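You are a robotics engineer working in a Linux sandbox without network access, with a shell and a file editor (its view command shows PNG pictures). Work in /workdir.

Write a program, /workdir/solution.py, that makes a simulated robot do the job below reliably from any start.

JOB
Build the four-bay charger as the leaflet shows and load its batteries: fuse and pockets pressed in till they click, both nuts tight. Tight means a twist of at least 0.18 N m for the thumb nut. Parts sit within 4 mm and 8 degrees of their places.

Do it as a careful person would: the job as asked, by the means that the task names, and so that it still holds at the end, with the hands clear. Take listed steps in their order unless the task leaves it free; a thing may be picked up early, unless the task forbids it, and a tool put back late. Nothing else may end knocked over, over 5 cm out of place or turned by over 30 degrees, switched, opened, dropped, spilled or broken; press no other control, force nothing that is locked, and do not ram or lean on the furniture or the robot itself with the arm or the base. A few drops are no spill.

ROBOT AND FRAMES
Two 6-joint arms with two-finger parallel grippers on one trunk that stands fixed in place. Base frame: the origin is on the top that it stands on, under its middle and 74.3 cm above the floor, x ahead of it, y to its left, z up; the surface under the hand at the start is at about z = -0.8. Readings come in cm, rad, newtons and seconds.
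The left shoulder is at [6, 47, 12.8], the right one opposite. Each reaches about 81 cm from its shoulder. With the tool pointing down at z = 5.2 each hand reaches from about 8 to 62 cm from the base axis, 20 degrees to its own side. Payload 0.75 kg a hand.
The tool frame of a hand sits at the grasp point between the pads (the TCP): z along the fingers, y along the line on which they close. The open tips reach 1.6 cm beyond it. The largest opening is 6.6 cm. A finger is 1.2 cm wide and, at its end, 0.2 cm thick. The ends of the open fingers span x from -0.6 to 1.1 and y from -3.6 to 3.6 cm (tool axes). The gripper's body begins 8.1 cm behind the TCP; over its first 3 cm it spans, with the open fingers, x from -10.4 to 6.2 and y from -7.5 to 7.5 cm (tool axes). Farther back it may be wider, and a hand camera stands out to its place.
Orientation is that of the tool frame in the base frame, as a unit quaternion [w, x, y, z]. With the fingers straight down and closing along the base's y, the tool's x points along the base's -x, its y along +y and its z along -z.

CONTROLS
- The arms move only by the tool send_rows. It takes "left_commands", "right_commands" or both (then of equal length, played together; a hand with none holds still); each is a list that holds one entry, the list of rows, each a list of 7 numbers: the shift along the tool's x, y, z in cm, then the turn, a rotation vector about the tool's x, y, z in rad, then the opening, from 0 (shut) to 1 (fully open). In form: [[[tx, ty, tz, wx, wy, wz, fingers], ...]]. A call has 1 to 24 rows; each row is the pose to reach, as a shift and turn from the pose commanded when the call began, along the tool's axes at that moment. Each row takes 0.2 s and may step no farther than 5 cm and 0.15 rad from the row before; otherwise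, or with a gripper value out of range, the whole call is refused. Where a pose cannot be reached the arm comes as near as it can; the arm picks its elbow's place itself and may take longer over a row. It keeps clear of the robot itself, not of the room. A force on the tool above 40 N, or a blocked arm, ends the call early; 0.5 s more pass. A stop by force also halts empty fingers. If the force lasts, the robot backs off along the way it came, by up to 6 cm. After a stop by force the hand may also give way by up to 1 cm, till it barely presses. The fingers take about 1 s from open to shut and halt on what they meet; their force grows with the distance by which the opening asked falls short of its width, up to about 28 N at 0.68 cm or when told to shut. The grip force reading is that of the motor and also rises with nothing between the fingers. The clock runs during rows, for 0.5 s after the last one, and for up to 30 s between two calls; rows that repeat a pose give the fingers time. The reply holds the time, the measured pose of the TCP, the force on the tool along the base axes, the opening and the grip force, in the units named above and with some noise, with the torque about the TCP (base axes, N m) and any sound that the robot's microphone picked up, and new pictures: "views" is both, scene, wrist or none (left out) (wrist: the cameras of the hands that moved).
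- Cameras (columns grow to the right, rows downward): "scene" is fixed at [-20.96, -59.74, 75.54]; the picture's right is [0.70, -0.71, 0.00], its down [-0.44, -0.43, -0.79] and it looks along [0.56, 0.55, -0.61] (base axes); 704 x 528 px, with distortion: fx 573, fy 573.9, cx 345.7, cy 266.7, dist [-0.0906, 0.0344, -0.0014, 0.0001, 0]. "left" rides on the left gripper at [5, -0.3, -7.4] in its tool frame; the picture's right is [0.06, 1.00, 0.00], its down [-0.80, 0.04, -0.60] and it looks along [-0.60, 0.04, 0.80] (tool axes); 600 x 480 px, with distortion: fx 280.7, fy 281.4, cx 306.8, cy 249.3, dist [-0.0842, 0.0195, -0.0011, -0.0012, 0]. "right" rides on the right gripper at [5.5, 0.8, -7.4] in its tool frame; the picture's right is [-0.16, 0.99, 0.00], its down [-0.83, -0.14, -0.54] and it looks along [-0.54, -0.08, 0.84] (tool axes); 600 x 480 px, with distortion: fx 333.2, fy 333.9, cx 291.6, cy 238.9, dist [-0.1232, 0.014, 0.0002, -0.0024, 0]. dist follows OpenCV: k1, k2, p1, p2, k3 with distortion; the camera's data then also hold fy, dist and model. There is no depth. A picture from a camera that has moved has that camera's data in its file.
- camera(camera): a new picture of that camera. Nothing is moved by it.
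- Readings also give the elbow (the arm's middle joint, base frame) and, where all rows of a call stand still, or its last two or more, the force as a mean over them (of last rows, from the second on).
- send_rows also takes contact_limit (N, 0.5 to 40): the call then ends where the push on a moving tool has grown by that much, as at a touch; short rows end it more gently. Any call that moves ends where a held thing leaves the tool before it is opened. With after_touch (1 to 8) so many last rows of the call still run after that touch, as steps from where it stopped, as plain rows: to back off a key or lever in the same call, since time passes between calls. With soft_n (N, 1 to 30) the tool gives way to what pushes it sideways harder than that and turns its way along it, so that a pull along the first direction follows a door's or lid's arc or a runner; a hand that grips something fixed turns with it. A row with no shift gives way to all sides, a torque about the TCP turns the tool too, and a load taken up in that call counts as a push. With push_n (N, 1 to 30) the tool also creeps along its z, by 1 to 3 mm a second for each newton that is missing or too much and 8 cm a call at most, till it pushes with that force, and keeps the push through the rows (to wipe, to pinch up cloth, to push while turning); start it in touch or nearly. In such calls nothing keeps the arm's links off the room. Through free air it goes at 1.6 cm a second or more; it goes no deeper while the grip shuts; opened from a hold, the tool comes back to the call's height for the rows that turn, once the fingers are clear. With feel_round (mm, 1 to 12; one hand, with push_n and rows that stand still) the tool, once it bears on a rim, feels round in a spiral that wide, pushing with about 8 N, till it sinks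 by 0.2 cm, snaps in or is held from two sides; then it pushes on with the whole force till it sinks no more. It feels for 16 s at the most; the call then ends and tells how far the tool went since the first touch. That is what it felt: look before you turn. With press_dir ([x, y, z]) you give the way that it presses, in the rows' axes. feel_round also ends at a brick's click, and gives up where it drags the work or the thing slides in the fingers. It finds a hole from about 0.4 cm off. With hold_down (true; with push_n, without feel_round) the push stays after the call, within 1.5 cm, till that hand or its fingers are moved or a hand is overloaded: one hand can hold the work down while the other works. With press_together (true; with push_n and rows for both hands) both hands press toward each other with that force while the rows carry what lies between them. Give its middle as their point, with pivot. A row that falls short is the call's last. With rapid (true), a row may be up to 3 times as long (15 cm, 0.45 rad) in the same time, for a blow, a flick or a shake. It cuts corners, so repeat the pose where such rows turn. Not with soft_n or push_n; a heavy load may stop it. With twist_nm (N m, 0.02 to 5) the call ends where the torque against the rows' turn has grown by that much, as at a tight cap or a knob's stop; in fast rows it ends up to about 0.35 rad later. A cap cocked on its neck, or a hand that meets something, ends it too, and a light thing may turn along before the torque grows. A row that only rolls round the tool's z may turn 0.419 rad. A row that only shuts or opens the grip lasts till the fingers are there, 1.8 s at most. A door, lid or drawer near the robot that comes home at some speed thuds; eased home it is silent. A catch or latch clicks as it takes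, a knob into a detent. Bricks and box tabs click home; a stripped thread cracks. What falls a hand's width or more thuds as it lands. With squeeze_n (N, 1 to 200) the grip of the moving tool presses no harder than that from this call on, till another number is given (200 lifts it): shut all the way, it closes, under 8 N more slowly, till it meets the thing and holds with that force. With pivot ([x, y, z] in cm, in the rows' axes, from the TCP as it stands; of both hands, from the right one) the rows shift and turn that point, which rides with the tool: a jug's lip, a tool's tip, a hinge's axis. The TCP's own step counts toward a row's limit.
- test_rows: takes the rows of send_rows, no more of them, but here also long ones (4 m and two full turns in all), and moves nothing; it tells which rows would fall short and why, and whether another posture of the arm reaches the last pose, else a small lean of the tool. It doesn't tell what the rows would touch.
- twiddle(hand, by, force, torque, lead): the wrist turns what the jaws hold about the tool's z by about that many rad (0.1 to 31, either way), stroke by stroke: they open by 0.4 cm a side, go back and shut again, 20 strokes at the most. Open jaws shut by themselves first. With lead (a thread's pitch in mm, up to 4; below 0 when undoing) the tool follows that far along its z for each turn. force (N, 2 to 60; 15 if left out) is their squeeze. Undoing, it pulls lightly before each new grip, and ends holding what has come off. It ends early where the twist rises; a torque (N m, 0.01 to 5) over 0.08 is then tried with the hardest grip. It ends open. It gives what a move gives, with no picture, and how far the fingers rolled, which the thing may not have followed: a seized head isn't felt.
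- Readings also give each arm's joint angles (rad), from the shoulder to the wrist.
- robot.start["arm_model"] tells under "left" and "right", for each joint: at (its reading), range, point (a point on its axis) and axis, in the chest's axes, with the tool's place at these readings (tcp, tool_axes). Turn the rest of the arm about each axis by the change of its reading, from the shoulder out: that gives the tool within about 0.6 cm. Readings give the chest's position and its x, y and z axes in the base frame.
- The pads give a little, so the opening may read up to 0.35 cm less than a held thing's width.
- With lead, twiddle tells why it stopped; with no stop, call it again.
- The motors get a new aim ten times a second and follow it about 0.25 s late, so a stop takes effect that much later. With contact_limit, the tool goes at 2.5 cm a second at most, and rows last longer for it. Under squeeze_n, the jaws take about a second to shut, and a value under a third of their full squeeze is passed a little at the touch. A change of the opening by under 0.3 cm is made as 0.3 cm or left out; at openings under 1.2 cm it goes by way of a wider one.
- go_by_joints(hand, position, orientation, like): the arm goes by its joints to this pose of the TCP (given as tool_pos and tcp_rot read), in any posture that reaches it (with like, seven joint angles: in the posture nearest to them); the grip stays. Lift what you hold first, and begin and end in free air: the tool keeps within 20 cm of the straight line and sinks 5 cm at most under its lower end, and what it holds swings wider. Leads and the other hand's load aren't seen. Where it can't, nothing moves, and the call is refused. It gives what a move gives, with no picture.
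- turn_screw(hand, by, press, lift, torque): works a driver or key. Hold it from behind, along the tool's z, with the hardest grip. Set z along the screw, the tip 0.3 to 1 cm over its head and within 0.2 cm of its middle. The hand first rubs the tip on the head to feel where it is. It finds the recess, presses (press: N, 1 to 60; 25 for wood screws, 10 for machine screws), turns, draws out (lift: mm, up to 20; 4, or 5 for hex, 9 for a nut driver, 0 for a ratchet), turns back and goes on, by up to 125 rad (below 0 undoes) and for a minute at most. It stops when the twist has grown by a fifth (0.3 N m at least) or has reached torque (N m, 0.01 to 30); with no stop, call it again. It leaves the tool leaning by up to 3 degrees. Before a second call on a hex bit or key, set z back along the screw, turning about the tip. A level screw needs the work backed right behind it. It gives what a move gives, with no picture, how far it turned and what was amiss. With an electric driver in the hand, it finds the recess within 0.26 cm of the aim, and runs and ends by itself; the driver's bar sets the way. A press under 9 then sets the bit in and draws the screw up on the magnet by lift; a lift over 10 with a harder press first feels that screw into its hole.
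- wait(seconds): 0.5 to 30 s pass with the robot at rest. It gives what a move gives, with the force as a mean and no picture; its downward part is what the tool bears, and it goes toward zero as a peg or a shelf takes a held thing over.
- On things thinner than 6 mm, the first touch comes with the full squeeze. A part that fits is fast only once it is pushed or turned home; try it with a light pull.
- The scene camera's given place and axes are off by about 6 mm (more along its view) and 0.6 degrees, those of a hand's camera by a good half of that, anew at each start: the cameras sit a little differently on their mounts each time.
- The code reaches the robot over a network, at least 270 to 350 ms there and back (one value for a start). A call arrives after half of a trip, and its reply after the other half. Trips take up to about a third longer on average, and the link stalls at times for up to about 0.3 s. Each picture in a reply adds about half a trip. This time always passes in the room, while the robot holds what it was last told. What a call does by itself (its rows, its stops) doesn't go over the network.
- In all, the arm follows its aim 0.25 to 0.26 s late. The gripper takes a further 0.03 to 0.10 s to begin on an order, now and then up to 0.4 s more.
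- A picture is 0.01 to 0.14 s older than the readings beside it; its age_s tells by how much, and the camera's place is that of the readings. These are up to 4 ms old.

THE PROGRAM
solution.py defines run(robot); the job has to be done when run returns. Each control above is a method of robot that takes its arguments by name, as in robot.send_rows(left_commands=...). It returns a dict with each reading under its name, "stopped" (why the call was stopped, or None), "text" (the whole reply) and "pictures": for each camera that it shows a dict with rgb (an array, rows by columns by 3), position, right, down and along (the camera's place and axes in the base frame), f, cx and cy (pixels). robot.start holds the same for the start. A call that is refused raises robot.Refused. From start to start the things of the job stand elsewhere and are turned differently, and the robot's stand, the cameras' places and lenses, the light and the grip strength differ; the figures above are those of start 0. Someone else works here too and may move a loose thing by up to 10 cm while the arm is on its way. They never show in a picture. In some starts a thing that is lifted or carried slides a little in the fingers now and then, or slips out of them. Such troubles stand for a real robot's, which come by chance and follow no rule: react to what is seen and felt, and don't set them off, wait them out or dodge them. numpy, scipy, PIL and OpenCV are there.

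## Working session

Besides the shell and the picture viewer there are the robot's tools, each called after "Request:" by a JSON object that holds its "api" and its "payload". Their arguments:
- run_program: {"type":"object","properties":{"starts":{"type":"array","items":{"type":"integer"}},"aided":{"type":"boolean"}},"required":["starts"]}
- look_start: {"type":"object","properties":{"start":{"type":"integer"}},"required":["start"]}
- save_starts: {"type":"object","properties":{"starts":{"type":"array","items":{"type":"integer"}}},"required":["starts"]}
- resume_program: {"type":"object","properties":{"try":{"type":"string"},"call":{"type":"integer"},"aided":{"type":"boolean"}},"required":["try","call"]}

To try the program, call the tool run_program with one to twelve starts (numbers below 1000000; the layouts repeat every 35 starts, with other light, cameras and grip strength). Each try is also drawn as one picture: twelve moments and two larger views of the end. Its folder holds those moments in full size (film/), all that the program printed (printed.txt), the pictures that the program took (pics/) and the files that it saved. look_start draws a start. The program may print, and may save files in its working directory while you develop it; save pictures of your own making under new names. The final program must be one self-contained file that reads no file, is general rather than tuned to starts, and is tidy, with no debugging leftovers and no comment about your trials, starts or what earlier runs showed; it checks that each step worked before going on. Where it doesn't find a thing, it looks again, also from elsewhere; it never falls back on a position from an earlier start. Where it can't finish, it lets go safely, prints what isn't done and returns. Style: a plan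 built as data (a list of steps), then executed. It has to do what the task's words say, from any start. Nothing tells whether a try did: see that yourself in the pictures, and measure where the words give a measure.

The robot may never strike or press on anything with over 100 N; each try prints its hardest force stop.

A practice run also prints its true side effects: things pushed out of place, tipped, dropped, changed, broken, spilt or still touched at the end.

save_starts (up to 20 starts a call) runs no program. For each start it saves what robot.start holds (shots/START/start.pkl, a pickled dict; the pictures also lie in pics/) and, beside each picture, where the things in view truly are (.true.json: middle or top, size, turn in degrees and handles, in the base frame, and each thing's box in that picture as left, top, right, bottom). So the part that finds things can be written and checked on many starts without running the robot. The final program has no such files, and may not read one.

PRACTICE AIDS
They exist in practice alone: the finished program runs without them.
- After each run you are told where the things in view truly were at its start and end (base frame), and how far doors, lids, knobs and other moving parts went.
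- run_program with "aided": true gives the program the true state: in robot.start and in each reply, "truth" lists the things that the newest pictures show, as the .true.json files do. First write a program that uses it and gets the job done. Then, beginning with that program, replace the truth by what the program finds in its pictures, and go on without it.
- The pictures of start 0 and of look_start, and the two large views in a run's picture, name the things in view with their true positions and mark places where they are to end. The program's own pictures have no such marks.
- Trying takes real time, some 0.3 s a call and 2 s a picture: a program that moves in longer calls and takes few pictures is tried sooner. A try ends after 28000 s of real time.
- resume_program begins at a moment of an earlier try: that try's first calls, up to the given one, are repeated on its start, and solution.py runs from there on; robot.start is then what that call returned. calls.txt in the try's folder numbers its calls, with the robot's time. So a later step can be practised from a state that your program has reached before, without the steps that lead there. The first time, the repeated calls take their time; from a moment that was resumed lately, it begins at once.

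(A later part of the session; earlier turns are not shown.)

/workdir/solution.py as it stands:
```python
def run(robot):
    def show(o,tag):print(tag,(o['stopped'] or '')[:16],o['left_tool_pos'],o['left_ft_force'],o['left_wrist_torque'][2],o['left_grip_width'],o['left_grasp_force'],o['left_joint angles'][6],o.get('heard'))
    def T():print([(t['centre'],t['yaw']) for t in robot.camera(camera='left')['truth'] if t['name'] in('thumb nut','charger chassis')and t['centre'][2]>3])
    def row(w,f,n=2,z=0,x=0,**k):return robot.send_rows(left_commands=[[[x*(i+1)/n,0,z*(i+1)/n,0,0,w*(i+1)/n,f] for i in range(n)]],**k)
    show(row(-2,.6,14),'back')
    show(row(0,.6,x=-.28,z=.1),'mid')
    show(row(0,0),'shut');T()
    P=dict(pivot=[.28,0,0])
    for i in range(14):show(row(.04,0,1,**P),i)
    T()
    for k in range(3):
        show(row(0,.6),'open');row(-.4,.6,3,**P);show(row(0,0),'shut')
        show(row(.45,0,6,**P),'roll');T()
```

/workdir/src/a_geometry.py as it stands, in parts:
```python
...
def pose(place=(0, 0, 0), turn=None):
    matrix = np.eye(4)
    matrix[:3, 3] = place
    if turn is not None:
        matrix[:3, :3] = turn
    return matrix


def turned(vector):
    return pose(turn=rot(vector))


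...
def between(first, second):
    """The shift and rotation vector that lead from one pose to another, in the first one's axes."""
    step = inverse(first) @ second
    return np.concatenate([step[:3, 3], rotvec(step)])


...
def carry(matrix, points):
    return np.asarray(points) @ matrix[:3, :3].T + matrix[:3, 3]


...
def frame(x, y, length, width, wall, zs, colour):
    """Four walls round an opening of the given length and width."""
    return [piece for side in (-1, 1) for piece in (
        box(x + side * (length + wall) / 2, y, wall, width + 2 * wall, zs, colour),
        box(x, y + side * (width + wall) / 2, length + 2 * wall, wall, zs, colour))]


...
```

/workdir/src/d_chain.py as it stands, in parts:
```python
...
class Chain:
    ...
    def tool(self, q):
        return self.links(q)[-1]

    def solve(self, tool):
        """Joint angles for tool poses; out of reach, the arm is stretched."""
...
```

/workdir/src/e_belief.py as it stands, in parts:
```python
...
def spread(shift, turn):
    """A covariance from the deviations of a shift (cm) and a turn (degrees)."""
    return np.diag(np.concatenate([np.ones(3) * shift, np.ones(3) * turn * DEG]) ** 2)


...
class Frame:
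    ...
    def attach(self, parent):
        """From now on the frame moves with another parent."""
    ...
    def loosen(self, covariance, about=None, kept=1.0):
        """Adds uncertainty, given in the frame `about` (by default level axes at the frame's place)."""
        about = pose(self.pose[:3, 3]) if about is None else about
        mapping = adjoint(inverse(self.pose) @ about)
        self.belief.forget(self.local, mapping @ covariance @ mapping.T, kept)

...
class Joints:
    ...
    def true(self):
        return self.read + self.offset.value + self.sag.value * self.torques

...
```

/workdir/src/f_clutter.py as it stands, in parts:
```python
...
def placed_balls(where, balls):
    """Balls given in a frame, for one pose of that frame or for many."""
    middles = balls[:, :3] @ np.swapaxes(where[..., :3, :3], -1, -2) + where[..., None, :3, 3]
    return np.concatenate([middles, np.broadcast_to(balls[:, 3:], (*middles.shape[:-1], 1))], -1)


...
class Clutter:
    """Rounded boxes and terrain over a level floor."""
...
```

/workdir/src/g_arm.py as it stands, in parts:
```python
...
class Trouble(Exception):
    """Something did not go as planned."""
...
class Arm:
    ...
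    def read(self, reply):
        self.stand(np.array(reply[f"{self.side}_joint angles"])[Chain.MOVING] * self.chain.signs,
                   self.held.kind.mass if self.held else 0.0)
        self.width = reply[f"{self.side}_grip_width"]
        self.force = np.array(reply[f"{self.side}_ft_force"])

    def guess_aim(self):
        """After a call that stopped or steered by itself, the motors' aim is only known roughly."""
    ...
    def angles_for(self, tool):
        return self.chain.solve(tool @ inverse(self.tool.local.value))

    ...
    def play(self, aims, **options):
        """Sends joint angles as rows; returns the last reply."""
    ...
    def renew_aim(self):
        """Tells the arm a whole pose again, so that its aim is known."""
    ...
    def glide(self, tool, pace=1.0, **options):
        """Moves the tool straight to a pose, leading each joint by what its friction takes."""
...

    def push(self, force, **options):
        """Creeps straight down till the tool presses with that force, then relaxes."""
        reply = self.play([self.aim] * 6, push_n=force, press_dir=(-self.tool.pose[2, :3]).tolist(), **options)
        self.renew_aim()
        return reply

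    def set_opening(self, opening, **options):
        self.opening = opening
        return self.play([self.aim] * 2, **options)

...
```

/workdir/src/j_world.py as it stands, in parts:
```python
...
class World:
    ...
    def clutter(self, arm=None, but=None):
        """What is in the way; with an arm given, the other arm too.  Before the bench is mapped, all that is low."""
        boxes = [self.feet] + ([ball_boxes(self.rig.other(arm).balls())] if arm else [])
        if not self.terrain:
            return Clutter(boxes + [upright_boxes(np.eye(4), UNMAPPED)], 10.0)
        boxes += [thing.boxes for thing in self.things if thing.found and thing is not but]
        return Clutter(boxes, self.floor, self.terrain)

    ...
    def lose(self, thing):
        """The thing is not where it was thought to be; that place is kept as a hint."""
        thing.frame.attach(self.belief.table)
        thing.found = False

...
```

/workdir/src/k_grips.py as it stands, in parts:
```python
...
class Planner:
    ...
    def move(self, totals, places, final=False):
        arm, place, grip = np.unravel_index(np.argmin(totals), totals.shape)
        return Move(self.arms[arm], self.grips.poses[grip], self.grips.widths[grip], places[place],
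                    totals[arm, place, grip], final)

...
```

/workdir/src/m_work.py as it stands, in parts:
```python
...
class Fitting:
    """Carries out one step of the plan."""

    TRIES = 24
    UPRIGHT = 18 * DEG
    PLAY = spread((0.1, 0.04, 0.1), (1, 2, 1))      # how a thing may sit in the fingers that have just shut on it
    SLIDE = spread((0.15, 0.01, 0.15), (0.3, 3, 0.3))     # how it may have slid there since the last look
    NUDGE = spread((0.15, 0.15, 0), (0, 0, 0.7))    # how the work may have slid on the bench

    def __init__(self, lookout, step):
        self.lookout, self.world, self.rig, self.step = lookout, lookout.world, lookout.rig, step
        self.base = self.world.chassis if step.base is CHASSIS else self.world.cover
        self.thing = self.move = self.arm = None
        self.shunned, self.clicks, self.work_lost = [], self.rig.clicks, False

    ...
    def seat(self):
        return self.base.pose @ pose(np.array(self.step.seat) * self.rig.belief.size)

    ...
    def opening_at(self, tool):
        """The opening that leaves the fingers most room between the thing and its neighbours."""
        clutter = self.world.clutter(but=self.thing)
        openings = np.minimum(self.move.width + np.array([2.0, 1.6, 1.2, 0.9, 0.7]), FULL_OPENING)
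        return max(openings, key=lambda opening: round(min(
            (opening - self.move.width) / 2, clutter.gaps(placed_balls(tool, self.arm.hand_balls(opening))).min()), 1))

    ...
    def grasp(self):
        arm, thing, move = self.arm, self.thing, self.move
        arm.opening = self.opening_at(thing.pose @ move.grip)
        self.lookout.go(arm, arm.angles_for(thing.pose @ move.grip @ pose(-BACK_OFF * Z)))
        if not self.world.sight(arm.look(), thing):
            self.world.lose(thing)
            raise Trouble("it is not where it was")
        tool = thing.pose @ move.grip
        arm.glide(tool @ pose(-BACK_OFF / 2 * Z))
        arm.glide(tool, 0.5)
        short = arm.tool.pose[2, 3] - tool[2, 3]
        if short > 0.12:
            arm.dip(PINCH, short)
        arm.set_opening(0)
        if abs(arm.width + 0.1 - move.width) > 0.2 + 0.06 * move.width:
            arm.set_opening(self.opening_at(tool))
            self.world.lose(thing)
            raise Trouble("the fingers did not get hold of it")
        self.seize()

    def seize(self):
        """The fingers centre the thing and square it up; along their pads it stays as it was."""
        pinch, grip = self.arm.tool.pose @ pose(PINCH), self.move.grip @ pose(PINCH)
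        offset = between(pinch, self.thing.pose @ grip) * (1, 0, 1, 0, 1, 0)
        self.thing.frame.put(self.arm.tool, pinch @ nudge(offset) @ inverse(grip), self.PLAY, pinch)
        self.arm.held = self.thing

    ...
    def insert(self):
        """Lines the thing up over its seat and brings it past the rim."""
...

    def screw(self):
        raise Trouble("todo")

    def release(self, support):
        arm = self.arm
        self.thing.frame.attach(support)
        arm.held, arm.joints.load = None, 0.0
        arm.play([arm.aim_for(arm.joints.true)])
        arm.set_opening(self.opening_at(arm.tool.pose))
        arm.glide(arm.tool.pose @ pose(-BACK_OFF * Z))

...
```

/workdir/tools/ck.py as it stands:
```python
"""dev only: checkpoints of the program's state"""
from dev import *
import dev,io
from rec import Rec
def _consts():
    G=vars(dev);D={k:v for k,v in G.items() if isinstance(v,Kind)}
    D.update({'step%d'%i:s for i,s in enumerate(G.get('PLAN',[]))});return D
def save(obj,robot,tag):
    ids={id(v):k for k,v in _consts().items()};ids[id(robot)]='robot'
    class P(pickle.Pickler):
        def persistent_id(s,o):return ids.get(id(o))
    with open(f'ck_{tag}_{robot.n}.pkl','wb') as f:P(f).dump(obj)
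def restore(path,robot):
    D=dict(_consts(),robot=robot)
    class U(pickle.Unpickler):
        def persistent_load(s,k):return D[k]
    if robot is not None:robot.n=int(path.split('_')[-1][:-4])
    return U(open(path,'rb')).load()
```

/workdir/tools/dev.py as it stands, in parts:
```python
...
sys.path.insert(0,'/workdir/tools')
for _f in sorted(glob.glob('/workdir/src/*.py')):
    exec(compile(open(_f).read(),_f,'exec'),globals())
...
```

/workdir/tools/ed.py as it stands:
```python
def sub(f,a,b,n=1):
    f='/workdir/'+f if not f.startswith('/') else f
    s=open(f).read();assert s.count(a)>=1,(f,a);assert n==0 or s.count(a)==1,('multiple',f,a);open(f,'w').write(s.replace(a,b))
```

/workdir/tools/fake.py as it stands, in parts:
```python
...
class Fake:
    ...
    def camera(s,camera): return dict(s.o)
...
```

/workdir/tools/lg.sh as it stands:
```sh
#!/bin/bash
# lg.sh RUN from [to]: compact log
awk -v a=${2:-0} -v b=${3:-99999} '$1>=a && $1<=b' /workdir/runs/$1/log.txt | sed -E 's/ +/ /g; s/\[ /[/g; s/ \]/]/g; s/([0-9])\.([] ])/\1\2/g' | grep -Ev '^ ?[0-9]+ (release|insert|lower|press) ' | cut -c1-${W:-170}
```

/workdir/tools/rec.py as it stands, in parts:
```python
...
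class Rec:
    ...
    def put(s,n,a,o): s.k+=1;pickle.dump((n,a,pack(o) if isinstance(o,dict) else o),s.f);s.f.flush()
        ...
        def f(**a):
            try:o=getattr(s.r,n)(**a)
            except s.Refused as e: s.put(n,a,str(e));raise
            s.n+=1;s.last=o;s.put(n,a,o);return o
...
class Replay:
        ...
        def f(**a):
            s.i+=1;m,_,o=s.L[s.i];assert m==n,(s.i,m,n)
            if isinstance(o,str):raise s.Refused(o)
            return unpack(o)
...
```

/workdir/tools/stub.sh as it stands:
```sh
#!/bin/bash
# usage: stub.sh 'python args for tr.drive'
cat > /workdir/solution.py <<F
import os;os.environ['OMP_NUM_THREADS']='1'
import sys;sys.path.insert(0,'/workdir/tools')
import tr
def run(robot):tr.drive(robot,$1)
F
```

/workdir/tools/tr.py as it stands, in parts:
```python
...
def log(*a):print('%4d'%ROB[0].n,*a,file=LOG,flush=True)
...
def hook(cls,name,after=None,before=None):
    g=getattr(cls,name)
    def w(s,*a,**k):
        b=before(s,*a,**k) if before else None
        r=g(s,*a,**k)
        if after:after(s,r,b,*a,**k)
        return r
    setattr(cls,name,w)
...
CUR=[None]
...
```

```bash
cd /workdir
cd tools && cat ed.py && python - <<'E'
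from ed import sub
sub('g_arm','''        self.force = np.array(reply[f"{self.side}_ft_force"])
''','''        self.force = np.array(reply[f"{self.side}_ft_force"])
        self.twist = -np.array(reply[f"{self.side}_wrist_torque"]) @ self.tool.pose[:3, 2]
''')
sub('g_arm','''    def push(self, force''','''    def roll(self, turn, **options):
        """Turns the last joint alone."""
        shares = np.linspace(0, 1, int(abs(turn) / 0.25) + 2)[1:, None]
        return self.play(list(self.aim + shares * turn * np.eye(6)[5]), **options)

    def free_rolls(self, angles, clutter):
        """The ends of the widest range, up to half a turn, through which the last joint can turn there."""
        rolled = np.tile(angles, (31, 1))
        rolled[:, 5] = np.linspace(self.chain.low[5] + 0.15, self.chain.high[5] - 0.15, len(rolled))
        gaps = self.gaps(rolled, clutter, loaded=False)
        runs, _ = ndimage.label(gaps > gaps.max() - 0.15)
        first, last = rolled[runs == np.bincount(runs)[1:].argmax() + 1, 5][[0, -1]]
        spare = max(last - first - 3.0, 0) / 2
        return first + spare, last - spare

    def push(self, force''')
sub('m_work','''        arm.glide(tool @ pose(-BACK_OFF / 2 * Z))
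        arm.glide(tool, 0.5)
        short = arm.tool.pose[2, 3] - tool[2, 3]
        if short > 0.12:
            arm.dip(PINCH, short)
        arm.set_opening(0)
        if abs(arm.width + 0.1 - move.width) > 0.2 + 0.06 * move.width:
            arm.set_opening(self.opening_at(tool))
            self.world.lose(thing)
            raise Trouble("the fingers did not get hold of it")
        self.seize()
''','''        arm.glide(tool @ pose(-BACK_OFF / 2 * Z))
        self.shut_at(tool)
        self.seize()

    def shut_at(self, tool):
        arm, width = self.arm, self.move.width
        arm.glide(tool, 0.5)
        short = arm.tool.pose[2, 3] - tool[2, 3]
        if short > 0.12:
            arm.dip(PINCH, short)
        arm.set_opening(0)
        if abs(arm.width + 0.1 - width) > 0.2 + 0.06 * width:
            arm.set_opening(self.opening_at(tool))
            self.world.lose(self.thing)
            raise Trouble("the fingers did not get hold of it")
''')
sub('m_work','''    def screw(self):
        raise Trouble("todo")
''','''    def regrip(self, roll, point):
        """Takes the nut anew, with the last joint at `roll` and a point of the tool on the nut's axis."""
        arm = self.arm
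        arm.set_opening(self.move.width + 1.4)
        if not arm.aim_known:
            arm.renew_aim()
        arm.roll(roll - arm.joints.true[5])
        angles = np.append(arm.angles_for(self.seat @ self.move.grip)[:5], roll)
        self.shut_at(arm.chain.tool(angles) @ arm.tool.local.value @ pose(-point))

    def tighten(self, roll):
        """Turns the nut in small steps, past where the pads bite best on its rim; returns the highest twist."""
        arm, pivot, highest = self.arm, PINCH * X, 0.0
        self.regrip(roll, pivot)
        for _ in range(14):
            arm.play([arm.chain.solve(arm.chain.tool(arm.aim) @ pose(pivot) @ turned(0.05 * Z) @ pose(-pivot))])
            highest = max(highest, arm.twist)
            if highest > self.TIGHT:
                break
        return highest

    def screw(self):
        """Spins the nut down stroke by stroke, and tightens it where it resists."""
        arm, enough = self.arm, self.TIGHT
        self.let_be(self.base.frame)
        self.thing.frame.put(self.base.frame, self.seat, spread((0.03, 0.03, 0.3), 1))
        first, last = arm.free_rolls(arm.joints.true, self.world.clutter(arm, self.thing))
        for _ in range(int(55 / max(last - first, 0.8)) + 8):
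            self.regrip(first, 0 * X)
            if arm.roll(last - first, twist_nm=0.12)["stopped"]:
                twist = self.tighten(first)
                self.thing.fast = twist > enough
                if self.thing.fast:
                    break
                enough = max(enough - 0.04 * (twist > 0.15), 0.22)
        self.world.chassis.frame.loosen(self.NUDGE)

    def let_be(self, support):
        """From now on the thing goes with what it stands on."""
        self.thing.frame.attach(support)
        self.arm.held, self.arm.joints.load = None, 0.0
''')
sub('m_work','''        self.thing.frame.attach(support)
        arm.held, arm.joints.load = None, 0.0
        arm.play(''','''        self.let_be(support)
        arm.play(''')
sub('m_work','''    UPRIGHT = 18 * DEG
''','''    UPRIGHT = 18 * DEG
    TIGHT = 0.3    # N m on a nut; the job's 0.18 and a margin for the friction in the reading
''')
E
cat >> tr.py <<'E'
def tn():return [(t['name'][-5:],t['foot_top_z'][0],t['yaw']) for t in ROB[0].camera(camera=CUR[0].arm.side).get('truth',[]) if t['name'] in('thumb nut','charger chassis') and t['centre'][2]>3] if NUTLOG else ''
NUTLOG=0
hook(Fitting,'tighten',lambda s,r,b,*a:log('  tighten %.2f'%r,b,tn()),lambda s,*a:tn())
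hook(Arm,'roll',lambda s,r,b,t,**k:k and log('   roll %.1f'%t,'tw %.2f'%s.twist,s.force.round(),s.width,f(between(CUR[0].seat@CUR[0].move.grip,s.tool.pose)),tn()))
E
sed -i 's/^NUTLOG=0/NUTLOG=1/' tr.py; ./stub.sh "'020_start10/ck_9',11"; cat x.py | head -30; cat rec.py
```

```text
def sub(f,a,b,n=1):
    f='/workdir/'+f if not f.startswith('/') else f
    s=open(f).read();assert s.count(a)>=1,(f,a);assert n==0 or s.count(a)==1,('multiple',f,a);open(f,'w').write(s.replace(a,b))
"""dev only: experiment helpers"""
from ck import *
class Ex:
    def __init__(s,robot,path):
        s.robot=Rec(robot);s.L=restore('/workdir/runs/'+path,s.robot);s.W=s.L.world;s.rig=s.L.rig;s.B=s.rig.belief;s.ims=[]
    def see(s,a,*ts,keep=True):
        v=a.look();o='  see'
        for t in ts:
            r0=t.frame.local.value;r=s.W.sight(v,t,.4)
            o+=' %s %s %s'%(t.kind.name,r and (round(r.match,2),r.points,round(r.strain,1)),f(between(r0,t.frame.local.value)))
        print(o)
        if keep:s.ims.append(overlay(v.picture,[t.body.seen_from(a.camera.pose) for t in ts],v.fingers,1,False))
    def gl(s,a,T,pace=1.,quiet=False,**k):
        o=a.glide(T,pace,**k)
        if not quiet:print('  glide',f(between(T,a.tool.pose)),a.force,o['stopped'] or '',extra(o))
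    def pick(s,t,m,up=3):
        a=m.arm;a.opening=min(m.width+2,6.6);s.L.go(a,a.angles_for(t.pose@m.grip@pose(-5*Z)));s.see(a,t)
        s.gl(a,t.pose@m.grip@pose(-2.5*Z),quiet=1);s.gl(a,t.pose@m.grip,.5)
        o=a.set_opening(0);print('shut',a.width,round(m.width,2),extra(o))
        t.frame.attach(a.tool);a.held=t;t.frame.loosen(spread(.15,3),a.tool.pose@pose(PINCH))
        s.gl(a,shifted(a.tool.pose,up*Z),.5,quiet=1);s.see(a,t)
    def done(s):mont(s.ims,'/workdir/tmp/a.png',4,.7)
def f(d):return np.r_[d[:3]*10,d[3:]/DEG].round(1)
def extra(o):return ' / '.join(l for l in o['text'].split('\n') if not l.startswith(('left_','right_','chest','time','left joints','right joints')))
"""dev only: wraps the robot, records every call"""
import pickle,cv2,numpy as np,time
def pack(o):
    o=dict(o);P={}
    for k,p in o.get('pictures',{}).items():
        p=dict(p);p['rgb']=cv2.imencode('.png',np.ascontiguousarray(p['rgb']),[cv2.IMWRITE_PNG_COMPRESSION,1])[1];P[k]=p
    o['pictures']=P;return o
def unpack(o):
    o=dict(o);o['pictures']={k:dict(p,rgb=cv2.imdecode(p['rgb'],1)) for k,p in o.get('pictures',{}).items()};return o
class Rec:
    def __init__(s,r):
        s.r=r;s.start=r.start;s.Refused=r.Refused;s.f=open('rec.pkl','wb');s.n=0;s.k=-1;s.last=r.start;s.put('start',{},r.start)
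    def put(s,n,a,o): s.k+=1;pickle.dump((n,a,pack(o) if isinstance(o,dict) else o),s.f);s.f.flush()
    def __getattr__(s,n):
        def f(**a):
            try:o=getattr(s.r,n)(**a)
            except s.Refused as e: s.put(n,a,str(e));raise
            s.n+=1;s.last=o;s.put(n,a,o);return o
        return f
def load(path):
    f=open(path,'rb');L=[]
    try:
        while 1:L.append(pickle.load(f))
    except (EOFError,pickle.UnpicklingError):return L
class Replay:
    class Refused(Exception):pass
    def __init__(s,path):s.L=load(path);s.start=unpack(s.L[0][2]);s.i=0
    def __getattr__(s,n):
        def f(**a):
            s.i+=1;m,_,o=s.L[s.i];assert m==n,(s.i,m,n)
            if isinstance(o,str):raise s.Refused(o)
            return unpack(o)
        return fTraceback (most recent call last):
  File "<stdin>", line 2, in <module>
  File "/workdir/tools/ed.py", line 3, in sub
    s=open(f).read();assert s.count(a)>=1,(f,a);assert n==0 or s.count(a)==1,('multiple',f,a);open(f,'w').write(s.replace(a,b))
      ~~~~^^^
FileNotFoundError: [Errno 2] No such file or directory: '/workdir/g_arm'
```

Request:
{"api": "resume_program", "payload": {"try": "020_start10", "call": 384, "aided": true}}

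```text
start 10: the program crashed; ended at 831 s after 0 calls; force stops 0; side effects: none; picture: runs/028_start10/film.png
truly, at the start (base frame, cm): charger chassis middle [27.4, 0.4, 3.9], turned -94.0 degrees; power supply middle [42.2, -29.2, 1.8], turned 76.0 degrees; circuit card middle [43.6, 11.5, 2.7], turned 78.0 degrees; circuit card middle [42.6, 9.2, 2.7], turned 77.0 degrees; circuit card middle [41.8, 5.5, 2.7], turned 77.0 degrees; circuit card middle [40.9, 1.8, 2.7], turned 77.0 degrees; cooling fan middle [33.8, 18.5, 2.1], turned 91.0 degrees; capacitor middle [14.9, -2.4, 1.8], turned -179.0 degrees; charger cover middle [43.7, 32.6, 4.0], turned -84.0 degrees; training pack middle [11.7, -30.8, 4.5], turned 103.0 degrees; training pack middle [16.4, -29.7, 4.5], turned 103.0 degrees; training pack middle [21.1, -28.7, 4.5], turned 103.0 degrees; training pack middle [25.8, -27.6, 4.5], turned 103.0 degrees; fuse middle [28.9, -17.0, 0.5], turned 65.0 degrees; thumb nut middle [39.9, -2.9, 0.8], turned 79.0 degrees; thumb nut middle [40.3, -12.6, 0.8], turned -26.0 degrees
truly, at the end (base frame, cm): charger chassis middle [27.4, 0.4, 3.9], turned -94.0 degrees; power supply middle [31.5, 3.2, 2.6], turned 86.0 degrees; circuit card middle [24.0, 3.6, 2.9], turned 87.0 degrees; circuit card middle [23.7, 0.2, 2.9], turned 87.0 degrees; circuit card middle [23.5, -3.1, 2.9], turned 86.0 degrees; cooling fan middle [31.1, -4.1, 2.9], turned -94.0 degrees; capacitor middle [31.1, -7.1, 2.7], turned 32.0 degrees; charger cover middle [27.4, 0.4, 4.9], turned -94.0 degrees; training pack middle [11.7, -30.8, 4.5], turned 103.0 degrees; training pack middle [16.4, -29.7, 4.5], turned 103.0 degrees; training pack middle [21.1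, -28.7, 4.5], turned 103.0 degrees; training pack middle [25.8, -27.6, 4.5], turned 103.0 degrees; fuse middle [23.3, -6.4, 2.6], turned -94.0 degrees; thumb nut middle [39.9, -2.9, 0.8], turned 79.0 degrees; thumb nut middle [40.3, -12.6, 0.8], turned -26.0 degrees; battery pocket middle [12.7, 6.5, 1.2], turned 110.0 degrees
Traceback (most recent call last):
  File "solution.py", line 3, in <module>
    import tr
  File "/workdir/tools/tr.py", line 67, in <module>
    hook(Fitting,'tighten',lambda s,r,b,*a:log('  tighten %.2f'%r,b,tn()),lambda s,*a:tn())
    ~~~~^^^^^^^^^^^^^^^^^^^^^^^^^^^^^^^^^^^^^^^^^^^^^^^^^^^^^^^^^^^^^^^^^^^^^^^^^^^^^^^^^^^
  File "/workdir/tools/tr.py", line 8, in hook
    g=getattr(cls,name)
AttributeError: type object 'Fitting' has no attribute 'tighten'
```

```bash
cd /workdir/tools && cat > ed.py <<'E'
import glob
def sub(f,a,b,n=1):
    f=f if f.startswith('/') else '/workdir/'+f if '/' in f else glob.glob('/workdir/src/'+f+'*.py')[0]
    s=open(f).read();assert s.count(a)>=1,(f,a);assert n==0 or s.count(a)==1,('multiple',f,a);open(f,'w').write(s.replace(a,b))
E
python - <<'E'
from ed import sub
sub('g_arm','''        self.force = np.array(reply[f"{self.side}_ft_force"])
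''','''        self.force = np.array(reply[f"{self.side}_ft_force"])
        self.twist = -np.array(reply[f"{self.side}_wrist_torque"]) @ self.tool.pose[:3, 2]
''')
sub('g_arm','''    def push(self, force''','''    def roll(self, turn, **options):
        """Turns the last joint alone."""
        shares = np.linspace(0, 1, int(abs(turn) / 0.25) + 2)[1:, None]
        return self.play(list(self.aim + shares * turn * np.eye(6)[5]), **options)

    def free_rolls(self, angles, clutter):
        """The ends of the widest range, up to half a turn, through which the last joint can turn there."""
        rolled = np.tile(angles, (31, 1))
        rolled[:, 5] = np.linspace(self.chain.low[5] + 0.15, self.chain.high[5] - 0.15, len(rolled))
        gaps = self.gaps(rolled, clutter, loaded=False)
        runs, _ = ndimage.label(gaps > gaps.max() - 0.15)
        first, last = rolled[runs == np.bincount(runs)[1:].argmax() + 1, 5][[0, -1]]
        spare = max(last - first - 3.0, 0) / 2
        return first + spare, last - spare

    def push(self, force''')
sub('m_work','''        arm.glide(tool @ pose(-BACK_OFF / 2 * Z))
        arm.glide(tool, 0.5)
        short = arm.tool.pose[2, 3] - tool[2, 3]
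        if short > 0.12:
            arm.dip(PINCH, short)
        arm.set_opening(0)
        if abs(arm.width + 0.1 - move.width) > 0.2 + 0.06 * move.width:
            arm.set_opening(self.opening_at(tool))
            self.world.lose(thing)
            raise Trouble("the fingers did not get hold of it")
        self.seize()
''','''        arm.glide(tool @ pose(-BACK_OFF / 2 * Z))
        self.shut_at(tool)
        self.seize()

    def shut_at(self, tool):
        arm, width = self.arm, self.move.width
        arm.glide(tool, 0.5)
        short = arm.tool.pose[2, 3] - tool[2, 3]
        if short > 0.12:
            arm.dip(PINCH, short)
        arm.set_opening(0)
        if abs(arm.width + 0.1 - width) > 0.2 + 0.06 * width:
            arm.set_opening(self.opening_at(tool))
            self.world.lose(self.thing)
            raise Trouble("the fingers did not get hold of it")
''')
sub('m_work','''    def screw(self):
        raise Trouble("todo")
''','''    def regrip(self, roll, point):
        """Takes the nut anew, with the last joint at `roll` and a point of the tool on the nut's axis."""
        arm = self.arm
        arm.set_opening(self.move.width + 1.4)
        if not arm.aim_known:
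            arm.renew_aim()
        arm.roll(roll - arm.joints.true[5])
        angles = np.append(arm.angles_for(self.seat @ self.move.grip)[:5], roll)
        self.shut_at(arm.chain.tool(angles) @ arm.tool.local.value @ pose(-point))

    def tighten(self, roll):
        """Turns the nut in small steps, past where the pads bite best on its rim; returns the highest twist."""
        arm, pivot, highest = self.arm, PINCH * X, 0.0
        self.regrip(roll, pivot)
        for _ in range(14):
            arm.play([arm.chain.solve(arm.chain.tool(arm.aim) @ pose(pivot) @ turned(0.05 * Z) @ pose(-pivot))])
            highest = max(highest, arm.twist)
            if highest > self.TIGHT:
                break
        return highest

    def screw(self):
        """Spins the nut down stroke by stroke, and tightens it where it resists."""
        arm, enough = self.arm, self.TIGHT
        self.let_be(self.base.frame)
        self.thing.frame.put(self.base.frame, self.seat, spread((0.03, 0.03, 0.3), 1))
        first, last = arm.free_rolls(arm.joints.true, self.world.clutter(arm, self.thing))
        for _ in range(int(55 / max(last - first, 0.8)) + 8):
            self.regrip(first, 0 * X)
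            if arm.roll(last - first, twist_nm=0.12)["stopped"]:
                twist = self.tighten(first)
                self.thing.fast = twist > enough
                if self.thing.fast:
                    break
                enough = max(enough - 0.04 * (twist > 0.15), 0.22)
        self.world.chassis.frame.loosen(self.NUDGE)

    def let_be(self, support):
        """From now on the thing goes with what it stands on."""
        self.thing.frame.attach(support)
        self.arm.held, self.arm.joints.load = None, 0.0
''')
sub('m_work','''        self.thing.frame.attach(support)
        arm.held, arm.joints.load = None, 0.0
        arm.play(''','''        self.let_be(support)
        arm.play(''')
sub('m_work','''    UPRIGHT = 18 * DEG
''','''    UPRIGHT = 18 * DEG
    TIGHT = 0.3    # N m on a nut; the job's 0.18 and a margin for the friction in the reading
''')
E
cd /tmp && python -c "
import sys;sys.path.insert(0,'/workdir/tools');import tr;print('ok')"
```

```text
ok
```

Request:
{"api": "resume_program", "payload": {"try": "020_start10", "call": 384, "aided": true}}

```text
start 10: the program ran to its end; ended at 1444 s after 366 calls; force stops 0; side effects: none; picture: runs/029_start10/film.png
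truly, at the start (base frame, cm): charger chassis middle [27.4, 0.4, 3.9], turned -94.0 degrees; power supply middle [42.2, -29.2, 1.8], turned 76.0 degrees; circuit card middle [43.6, 11.5, 2.7], turned 78.0 degrees; circuit card middle [42.6, 9.2, 2.7], turned 77.0 degrees; circuit card middle [41.8, 5.5, 2.7], turned 77.0 degrees; circuit card middle [40.9, 1.8, 2.7], turned 77.0 degrees; cooling fan middle [33.8, 18.5, 2.1], turned 91.0 degrees; capacitor middle [14.9, -2.4, 1.8], turned -179.0 degrees; charger cover middle [43.7, 32.6, 4.0], turned -84.0 degrees; training pack middle [11.7, -30.8, 4.5], turned 103.0 degrees; training pack middle [16.4, -29.7, 4.5], turned 103.0 degrees; training pack middle [21.1, -28.7, 4.5], turned 103.0 degrees; training pack middle [25.8, -27.6, 4.5], turned 103.0 degrees; fuse middle [28.9, -17.0, 0.5], turned 65.0 degrees; thumb nut middle [39.9, -2.9, 0.8], turned 79.0 degrees; thumb nut middle [40.3, -12.6, 0.8], turned -26.0 degrees
truly, at the end (base frame, cm): charger chassis middle [27.2, 0.5, 3.9], turned -94.0 degrees; power supply middle [31.2, 3.3, 2.6], turned 86.0 degrees; circuit card middle [23.8, 3.7, 2.9], turned 87.0 degrees; circuit card middle [23.5, 0.3, 2.9], turned 87.0 degrees; circuit card middle [24.0, 7.1, 2.9], turned 87.0 degrees; circuit card middle [23.3, -3.0, 2.9], turned 86.0 degrees; cooling fan middle [30.9, -4.0, 2.9], turned -94.0 degrees; charger cover middle [27.1, 0.5, 4.9], turned -94.0 degrees; training pack middle [11.7, -30.8, 4.5], turned 103.0 degrees; training pack middle [16.4, -29.7, 4.5], turned 103.0 degrees; training pack middle [21.1, -28.7, 4.5], turned 103.0 degrees; training pack middle [25.8, -27.6, 4.5], turned 103.0 degrees; fuse middle [23.1, -6.4, 2.6], turned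 -94.0 degrees; thumb nut middle [26.6, -8.7, 7.2], turned 35.0 degrees; thumb nut middle [27.8, 9.8, 7.2], turned -52.0 degrees; battery pocket middle [12.7, 6.5, 1.2], turned 110.0 degrees
387 The nut: it is not where it was.
DONE
cpu 13
```

```bash
cd /workdir && W=220 tools/lg.sh 029_start10 | grep -v sight | sed "s/'//g; s/(assis, 0.0, /(ch/; s/b nut, //g; s/stopped in row/row/; s/; the commanded.*//" | cut -c1-150
```

```text
 384 STEP 9
 384 CARRY nut right via [12 -3] from [41 -13] tilt 1 0 w2.45 cost 6.1
 387 !! The nut: it is not where it was.
 402 search [(nut, 0.78, array([38., -7., -1]), array([-0., 0., 1])), (nut, 0.46, array([38., -7., 1]), array([-0., -0., -1])), (nut, 0.21, array([38.
 402 CARRY nut right via [11 -3] from [38 -7] tilt 9 8 w2.45 cost 6.3
 408 grasp [-0.5 0 0.8 0 0.3 -0] w2.40
 417 dip 0.29 [-0.1 -0.2 1.1 -0 0.2 -0] F[0 -6 10] w2.40
 420 CARRY nut left final from [11 -3] tilt 0 0 w2.45 cost 3.2
 426 grasp [-0.2 0 -1.1 -0 0.2 0] w2.40
 441 settle 8 0.134
 447 settle 5 0.059
 448 dip 1.64 [0.5 0.8 8.6 -0.2 0.4 -0] F[-2 2 3] w2.38
 454 roll 1.9 tw -0.00 [1 -4 -0] 2.37 [0.3 -1.2 2.4 0.3 -0.2 88.4] [(ch-94.0), (7.0, 140.0)]
 460 roll 1.9 tw 0.04 [-1 -2 -4] 2.4 [0 -1.8 0.1 0.1 -0.3 88.6] [(ch-94.0), (6.9, 30.0)]
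 466 roll 1.9 tw -0.00 [4 -5 0] 2.34 [0.2 -0 1.5 -0 -0 87.7] [(ch-94.0), (6.9, -79.0)]
 472 roll 1.9 tw 0.04 [-4 4 -8] 2.38 [2 -1.9 -2.4 0.2 -0.6 88.4] [(ch-93.0), (6.9, 170.0)]
 478 roll 1.9 tw 0.07 [-1 -0 0] 2.38 [2.2 -2.1 1.5 0.4 -0.1 88.6] [(ch-93.0), (6.8, 61.0)]
 484 roll 1.9 tw 0.05 [-2 -1 -4] 2.35 [1.7 -1.6 -1.2 0 -0.1 88.2] [(ch-93.0), (6.8, -48.0)]
 490 roll 1.9 tw -0.03 [-3 2 2] 2.38 [1.9 0.4 0.6 0 0.3 88.2] [(ch-93.0), (6.8, -159.0)]
 494 dip 0.13 
 497 roll 1.9 tw 0.00 [-4 1 0] 2.4 [2 -1.2 0.7 -0.1 0.5 88.3] [(ch-93.0), (6.7, 92.0)]
 503 roll 1.9 tw 0.05 [3 -4 0] 2.35 [2.3 -1.4 -0.7 0.2 -0.4 88.4] [(ch-93.0), (6.7, -18.0)]
 509 roll 1.9 tw 0.06 [-3 4 0] 2.38 [2 -0.9 0.1 -0.1 0.2 88] [(ch-93.0), (6.7, -127.0)]
 515 roll 1.9 tw 0.05 [1 -7 1] 2.38 [2.7 -1.6 0.2 0.3 -0.3 88.3] [(ch-93.0), (6.6, 124.0)]
 521 roll 1.9 tw 0.02 [-4 4 -0] 2.35 [2.7 -0.8 1 -0.3 0.4 88.4] [(ch-93.0), (6.6, 13.0)]
 527 roll 1.9 tw 0.05 [2 -4 0] 2.4 [2.2 0.7 -0.4 0.1 -0.1 88.2] [(ch-93.0), (6.6, -97.0)]
 533 roll 1.9 tw -0.01 [-4 5 0] 2.38 [2.1 -1 0.1 -0.1 0.2 88.4] [(ch-93.0), (6.5, 154.0)]
 539 roll 1.9 tw 0.06 [2 -6 0] 2.35 [2.2 -0.8 0.8 0.1 -0.1 87.8] [(ch-93.0), (6.5, 43.0)]
 545 roll 1.9 tw 0.09 [-6 7 0] 2.38 [2.3 -2 -0.2 -0.1 0.2 88.3] [(ch-93.0), (6.5, -70.0)]
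 551 roll 1.9 tw 0.02 [2 -6 0] 2.4 [2.7 -1.4 0.2 0.2 -0 88.3] [(ch-93.0), (6.4, -180.0)]
 557 roll 1.9 tw 0.03 [-6 6 0] 2.35 [2.8 -1.7 0.1 -0 -0 88.7] [(ch-93.0), (6.4, 71.0)]
 563 roll 1.9 tw 0.17 [-5 3 -0] 2.37 [2.8 -1.6 -0.8 0.4 0.2 87.2] [(ch-93.0), (6.4, -42.0)]
 568 >> send_rows row 2 (left hand): the torque grew by the amount asked
 569 roll 1.9 tw -0.02 [-0 2 0] 2.35 [0.8 1.8 0.8 -0.2 0.3 -16.9] [(ch-93.0), (6.4, -33.0)]
 587 tighten 0.39 [(ch-93.0), (6.4, -33.0)] [(assis, 0.0, -93.0), (6.4, -52.0)]
 587 screw [0 0 -0 0 0 0] F[-3 4 2] w2.35
 591 check [-0.2 -0.3 -0.2 0.5 0.1 0.6] F[0 0 -4] w4.45
 591 STEP 10
 591 CARRY nut right final from [40 -3] tilt 0 0 w2.45 cost 3.3
 597 grasp [1.5 0 0.1 0 0.4 0] w2.34
 609 settle 6 0.009
 612 settle 2 0.018
 613 dip 1.02 [-0.1 -0.6 8.4 -0.2 -0.5 -0.1] F[-2 -3 0] w2.34
 619 roll 1.9 tw 0.05 [0 -1 9] 2.38 [0.3 -3.4 1.5 0.2 0.2 90.9] [(ch-93.0), (6.9, -131.0), (6.4, -52.0)]
 625 roll 1.9 tw 0.01 [0 -1 -4] 2.4 [0.1 -0.8 -0.5 0.2 -0 90.5] [(ch-93.0), (6.9, 118.0), (6.4, -52.0)]
 631 roll 1.9 tw 0.02 [2 0 0] 2.35 [0.2 -1.5 -0.5 0.1 -0.3 90.7] [(ch-93.0), (6.9, 9.0), (6.4, -52.0)]
 637 roll 1.9 tw 0.05 [-2 -4 8] 2.38 [0.1 -0.8 1.2 0.3 0.3 90.2] [(ch-93.0), (6.9, -100.0), (6.4, -52.0)]
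 643 roll 1.9 tw 0.05 [4 6 -2] 2.38 [0 -0.1 1.7 0.3 0.3 90.4] [(ch-93.0), (6.8, 151.0), (6.4, -52.0)]
 649 roll 1.9 tw 0.04 [0 -1 5] 2.34 [0.2 -0.1 3.8 0.2 0.5 90.6] [(ch-93.0), (6.8, 41.0), (6.4, -52.0)]
 655 roll 1.9 tw 0.01 [-1 -3 -2] 2.38 [0.2 -1.5 -0.9 0 -0.3 90.6] [(ch-93.0), (6.8, -69.0), (6.4, -52.0)]
 661 roll 1.9 tw 0.04 [-2 -4 1] 2.38 [0 -0.3 2 0.3 0.2 90.6] [(ch-93.0), (6.7, -180.0), (6.4, -52.0)]
 667 roll 1.9 tw 0.00 [2 4 -2] 2.34 [-0.1 0.8 1.6 0.3 0.3 90.7] [(ch-93.0), (6.7, 71.0), (6.4, -52.0)]
 673 roll 1.9 tw 0.04 [-0 1 -4] 2.38 [0 0.3 0.7 0.1 0.2 90.5] [(ch-93.0), (6.7, -40.0), (6.4, -52.0)]
 679 roll 1.9 tw 0.04 [1 1 0] 2.4 [0.4 -0 1.3 0.1 0.2 90.4] [(ch-93.0), (6.6, -150.0), (6.4, -52.0)]
 685 roll 1.9 tw -0.00 [2 3 -2] 2.35 [0.5 0.5 0.4 0.1 0.2 90.2] [(ch-93.0), (6.6, 100.0), (6.4, -52.0)]
 691 roll 1.9 tw 0.08 [-0 -2 2] 2.38 [0.2 -0.3 -0.2 0.2 0 90.1] [(ch-93.0), (6.6, -12.0), (6.4, -52.0)]
 697 roll 1.9 tw -0.00 [1 0 -0] 2.4 [0.8 1.1 0.1 -0 0.2 90.5] [(ch-94.0), (6.5, -122.0), (6.4, -52.0)]
 703 roll 1.9 tw 0.00 [-3 -7 -1] 2.34 [0.6 1.5 2.9 0.3 0.7 90.4] [(ch-94.0), (6.5, 130.0), (6.4, -52.0)]
 709 roll 1.9 tw 0.04 [0 2 0] 2.35 [0.7 2 2.6 0.2 0.9 90.1] [(ch-94.0), (6.5, 14.0), (6.4, -52.0)]
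 715 roll 1.9 tw 0.12 [2 2 1] 2.35 [0.3 0.4 -0.2 0.1 0.2 90.2] [(ch-94.0), (6.4, -107.0), (6.4, -52.0)]
 721 roll 1.9 tw 0.04 [0 -2 0] 2.35 [0.9 -0.8 -0.2 0.1 0.2 90.6] [(ch-94.0), (6.4, 132.0), (6.4, -52.0)]
 726 >> send_rows row 8 (right hand): the torque grew by the amount asked
 727 roll 1.9 tw -0.07 [1 1 1] 2.37 [0.7 1.1 2.7 0.2 0.4 74.7] [(ch-94.0), (6.4, 54.0), (6.4, -52.0)]
 746 tighten 0.41 [(ch-94.0), (6.4, 54.0), (6.4, -52.0)] [(assis, 0.0, -94.0), (6.4, 35.0), (6.4, -52.0)]
 746 screw [-0 0 -0 -0 0 -0] F[-2 -3 3] w2.37
 750 check [-0.4 0.3 0.4 1.7 4.4 0.5] F[1 1 -4] w4.46
```

```bash
cd /workdir/tmp && sed -i 's/^NUTLOG=1/NUTLOG=0/' ../tools/tr.py && ls ../runs/029_start10/*.pkl && OMP_NUM_THREADS=1 python - <<'E'
import sys;sys.path.insert(0,'/workdir/tools')
from x import *
L,k=restore(glob.glob('/workdir/runs/029_start10/ck_11_*')[0],None)
W=L.world;a=L.rig.arms[1];q=np.tile(a.joints.true,(16,1));q[:,5]=np.linspace(-3,3,16)
print(a.joints.true.round(2),a.chain.low,a.chain.high)
print(a.gaps(q,W.clutter(a)).round(1));print(a.gaps(q,Clutter([W.feet])).round(1))
E
../tools/stub.sh "'029_start10/ck_11',99"
```

```text
../runs/029_start10/ck_10_591.pkl
../runs/029_start10/ck_11_750.pkl
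../runs/029_start10/rec.pkl
../runs/029_start10/sights.pkl
[ 1.08  0.3   1.48 -0.01  1.37 -0.21] [-3.02 -1.79  0.4  -3.02  0.25 -3.02] [3.02 1.19 3.08 3.02 2.17 3.02]
[3. 3. 3. 3. 3. 3. 3. 3. 3. 3. 3. 3. 3. 3. 3. 3.]
[3. 3. 3. 3. 3. 3. 3. 3. 3. 3. 3. 3. 3. 3. 3. 3.]
```

```bash
cd /workdir/tools && python - <<'E'
from ed import sub
sub('g_arm','''    def hand_balls(self, width):
        finger = FINGER_BALLS + (0, width / 2, 0, 0)
        return np.vstack([finger, finger * (1, -1, 1, 1), PALM_BALLS, [*carry(self.mount, -Z), 1.9]])
''','''    def palm_balls(self):
        return np.vstack([PALM_BALLS, [*carry(self.mount, -Z), 1.9]])

    def hand_balls(self, width):
        finger = FINGER_BALLS + (0, width / 2, 0, 0)
        return np.vstack([finger, finger * (1, -1, 1, 1), self.palm_balls()])
''')
sub('g_arm','''        gaps = self.gaps(rolled, clutter, loaded=False)
        runs, _ = ndimage.label(gaps > gaps.max() - 0.15)
''','''        gaps = clutter.gaps(placed_balls(self.chain.tool(rolled), self.palm_balls())).min(1)
        runs, _ = ndimage.label(gaps > gaps.max() - 1.5)
''')
E
cd /tmp && python -c "
import sys;sys.path.insert(0,'/workdir/tools');import tr;print('ok')"
```

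```text
ok
```

Request:
{"api": "resume_program", "payload": {"try": "029_start10", "call": 750, "aided": true}}

```text
start 10: the program ran to its end; ended at 2104 s after 258 calls; force stops 0; side effects: none; picture: runs/030_start10/film.png
truly, at the start (base frame, cm): charger chassis middle [27.4, 0.4, 3.9], turned -94.0 degrees; power supply middle [42.2, -29.2, 1.8], turned 76.0 degrees; circuit card middle [43.6, 11.5, 2.7], turned 78.0 degrees; circuit card middle [42.6, 9.2, 2.7], turned 77.0 degrees; circuit card middle [41.8, 5.5, 2.7], turned 77.0 degrees; circuit card middle [40.9, 1.8, 2.7], turned 77.0 degrees; cooling fan middle [33.8, 18.5, 2.1], turned 91.0 degrees; capacitor middle [14.9, -2.4, 1.8], turned -179.0 degrees; charger cover middle [43.7, 32.6, 4.0], turned -84.0 degrees; training pack middle [11.7, -30.8, 4.5], turned 103.0 degrees; training pack middle [16.4, -29.7, 4.5], turned 103.0 degrees; training pack middle [21.1, -28.7, 4.5], turned 103.0 degrees; training pack middle [25.8, -27.6, 4.5], turned 103.0 degrees; fuse middle [28.9, -17.0, 0.5], turned 65.0 degrees; thumb nut middle [39.9, -2.9, 0.8], turned 79.0 degrees; thumb nut middle [40.3, -12.6, 0.8], turned -26.0 degrees
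truly, at the end (base frame, cm): charger chassis middle [27.2, 0.6, 3.9], turned -93.0 degrees; power supply middle [31.2, 3.4, 2.6], turned 87.0 degrees; circuit card middle [23.7, 3.7, 2.9], turned 87.0 degrees; circuit card middle [23.5, 0.3, 2.9], turned 87.0 degrees; circuit card middle [23.3, -3.0, 2.9], turned 87.0 degrees; cooling fan middle [30.9, -3.9, 2.9], turned -93.0 degrees; charger cover middle [27.1, 0.5, 4.9], turned -93.0 degrees; training pack middle [11.7, -30.8, 4.5], turned 103.0 degrees; training pack middle [16.4, -29.7, 4.5], turned 103.0 degrees; training pack middle [21.1, -28.7, 4.5], turned 103.0 degrees; training pack middle [25.8, -27.6, 4.5], turned 103.0 degrees; fuse middle [23.1, -6.4, 2.6], turned -93.0 degrees; thumb nut middle [26.7, -8.7, 7.2], turned 36.0 degrees; thumb nut middle [27.7, 9.8, 7.2], turned -64.0 degrees; battery pocket middle [12.7, 6.5, 1.2], turned 110.0 degrees; battery pocket middle [4.1, 31.2, 1.8], turned 172.0 degrees
769 The pocket: the left arm was held up on its way (None).
773 The pocket: it is not where it was.
797 The pocket: the fingers did not get hold of it.
799 One view is left out: the left arm was held up on its way (None).
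822 The pocket: the fingers did not get hold of it.
824 One view is left out: the left arm was held up on its way (None).
845 The pocket: the fingers did not get hold of it.
847 One view is left out: the left arm was held up on its way (None).
871 The pocket: the fingers did not get hold of it.
873 One view is left out: the left arm was held up on its way (None).
895 The pocket: the fingers did not get hold of it.
897 One view is left out: the left arm was held up on its way (None).
920 The pocket: the fingers did not get hold of it.
922 One view is left out: the left arm was held up on its way (None).
944 The pocket: the fingers did not get hold of it.
946 One view is left out: the left arm was held up on its way (None).
967 The pocket: the fingers did not get hold of it.
969 One view is left out: the left arm was held up on its way (None).
990 The pocket: the fingers did not get hold of it.
992 One view is left out: the left arm was held up on its way (None).
1008 The pocket: the left arm was held up on its way (None).
GAVE UP at step 11 the pocket could not be fitted
cpu 134
```

```bash
cd /workdir && W=220 tools/lg.sh 030_start10 750 826; cat tools/z.py | head -30
```

```text
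 750 STEP 11
 750 CARRY pocket left via [9 32] from [14 30] tilt 45 45 w3.61 cost 11.1
 754 sight pocket ok 0.59 n307 s0.9 [0.8 0.7 0.5 0.1 -0 -0] T[0 1 -5] t90
 757 grasp [1.4 0 2 -0 0.4 0] w3.33
 759 sight pocket ok 0.62 n342 s1.9 [1.6 1.9 0.4 1.6 0.8 -0.2] T[2 -1 -4] t91
 762 sight pocket ok 0.85 n339 s0.2 [0.1 0 0 0.1 -0 0.3] T[2 0 -2] t90
 764 >> send_rows left hand out of reach, approached as far as the arm can: row 2 (row 2: the arm would meet the robot's body; short by 0.6 cm and 0.0 rad)
 765 >> send_rows left hand out of reach, approached as far as the arm can: row 2 (row 2: the arm would meet the robot's body; short by 0.3 cm and 0.017 rad)
 765 dip 1.26 [11.6 0.3 -0.6 0.3 -0.1 -0.1] F[-1 0 2] w3.33
 768 CARRY pocket left final from [9 32] tilt 53 37 w2.39 cost 5.6
 769 !! The pocket: the left arm was held up on its way (None).
 770 CARRY pocket left final from [9 32] tilt 53 37 w2.39 cost 6.0
 773 sight pocket FAIL 0.09 n271 s1.8 [0 0 0 0 0 0] T[48 -8 13] t0
 773 !! The pocket: it is not where it was.
 789 search [('pocket', 0.49, array([4., 31., -0]), array([-0., 0., 1])), ('pocket', 0.32, array([4., 31., 3]), array([0., -0., -1])), ('pocket', 0.27, array([4., 33., 1]), array([0., 1., 0]))]
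 789 CARRY pocket left final from [4 31] tilt 0 0 w2.39 cost 3.2
 792 sight pocket ok 0.62 n332 s1.5 [-0.7 0.3 1 -0.2 -0.3 -0.3] T[1 0 -4] t0
 794 >> send_rows left hand out of reach, approached as far as the arm can: row 2 (row 2: the arm would meet the robot's body; short by 0.5 cm and 0.0 rad)
 795 >> send_rows left hand out of reach, approached as far as the arm can: row 3 (row 3: the arm would meet the robot's body; short by 0.5 cm and 0.035 rad)
 795 dip 2.67 
 797 !! The pocket: the fingers did not get hold of it.
 799 !! One view is left out: the left arm was held up on its way (None).
 814 search [('pocket', 0.48, array([4., 31., -0]), array([-0., 0., 1])), ('pocket', 0.33, array([4., 33., 1]), array([-0., 1., -0])), ('pocket', 0.33, array([4., 31., 3]), array([-0., -0., -1]))]
 814 CARRY pocket left final from [4 31] tilt 0 0 w2.39 cost 3.2
 817 sight pocket ok 0.55 n334 s2.6 [1.2 1.3 2 0.1 0.4 0.1] T[2 -1 -2] t0
 819 >> send_rows left hand out of reach, approached as far as the arm can: row 1 (row 1: the arm would meet the robot's body; short by 0.3 cm and 0.0 rad)
 820 >> send_rows left hand out of reach, approached as far as the arm can: row 3 (row 3: the arm would meet the robot's body; short by 0.5 cm and 0.035 rad)
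 820 dip 2.56 
 822 !! The pocket: the fingers did not get hold of it.
 824 !! One view is left out: the left arm was held up on its way (None).
"""zoom: python z.py RUN call[:NAME] ..."""
from t_sight import *
ims=[];want=[a.split(':') for a in sys.argv[2:]]
for n,name,pic,g,C,o in sights('/workdir/runs/'+sys.argv[1]):
    if any(int(w[0])==n and (len(w)<2 or w[1]==name) for w in want):
        F=fit(pic,g,C,o,rivals=4);G=fit(pic,F.body,C,o,rivals=4);ims+=pair(pic,F.body,o,600)
        print(n,name,'%.2f s%.1f'%(F.match,F.strain),between(g.pose,F.body.pose)*[10,10,10,57,57,57],'col %.2f'%Surface(pic,F.body,o).match(),'| %.2f'%G.match,between(F.body.pose,G.body.pose)*[10,10,10,57,57,57])
strip(ims,int(os.environ.get('H',450)))
```

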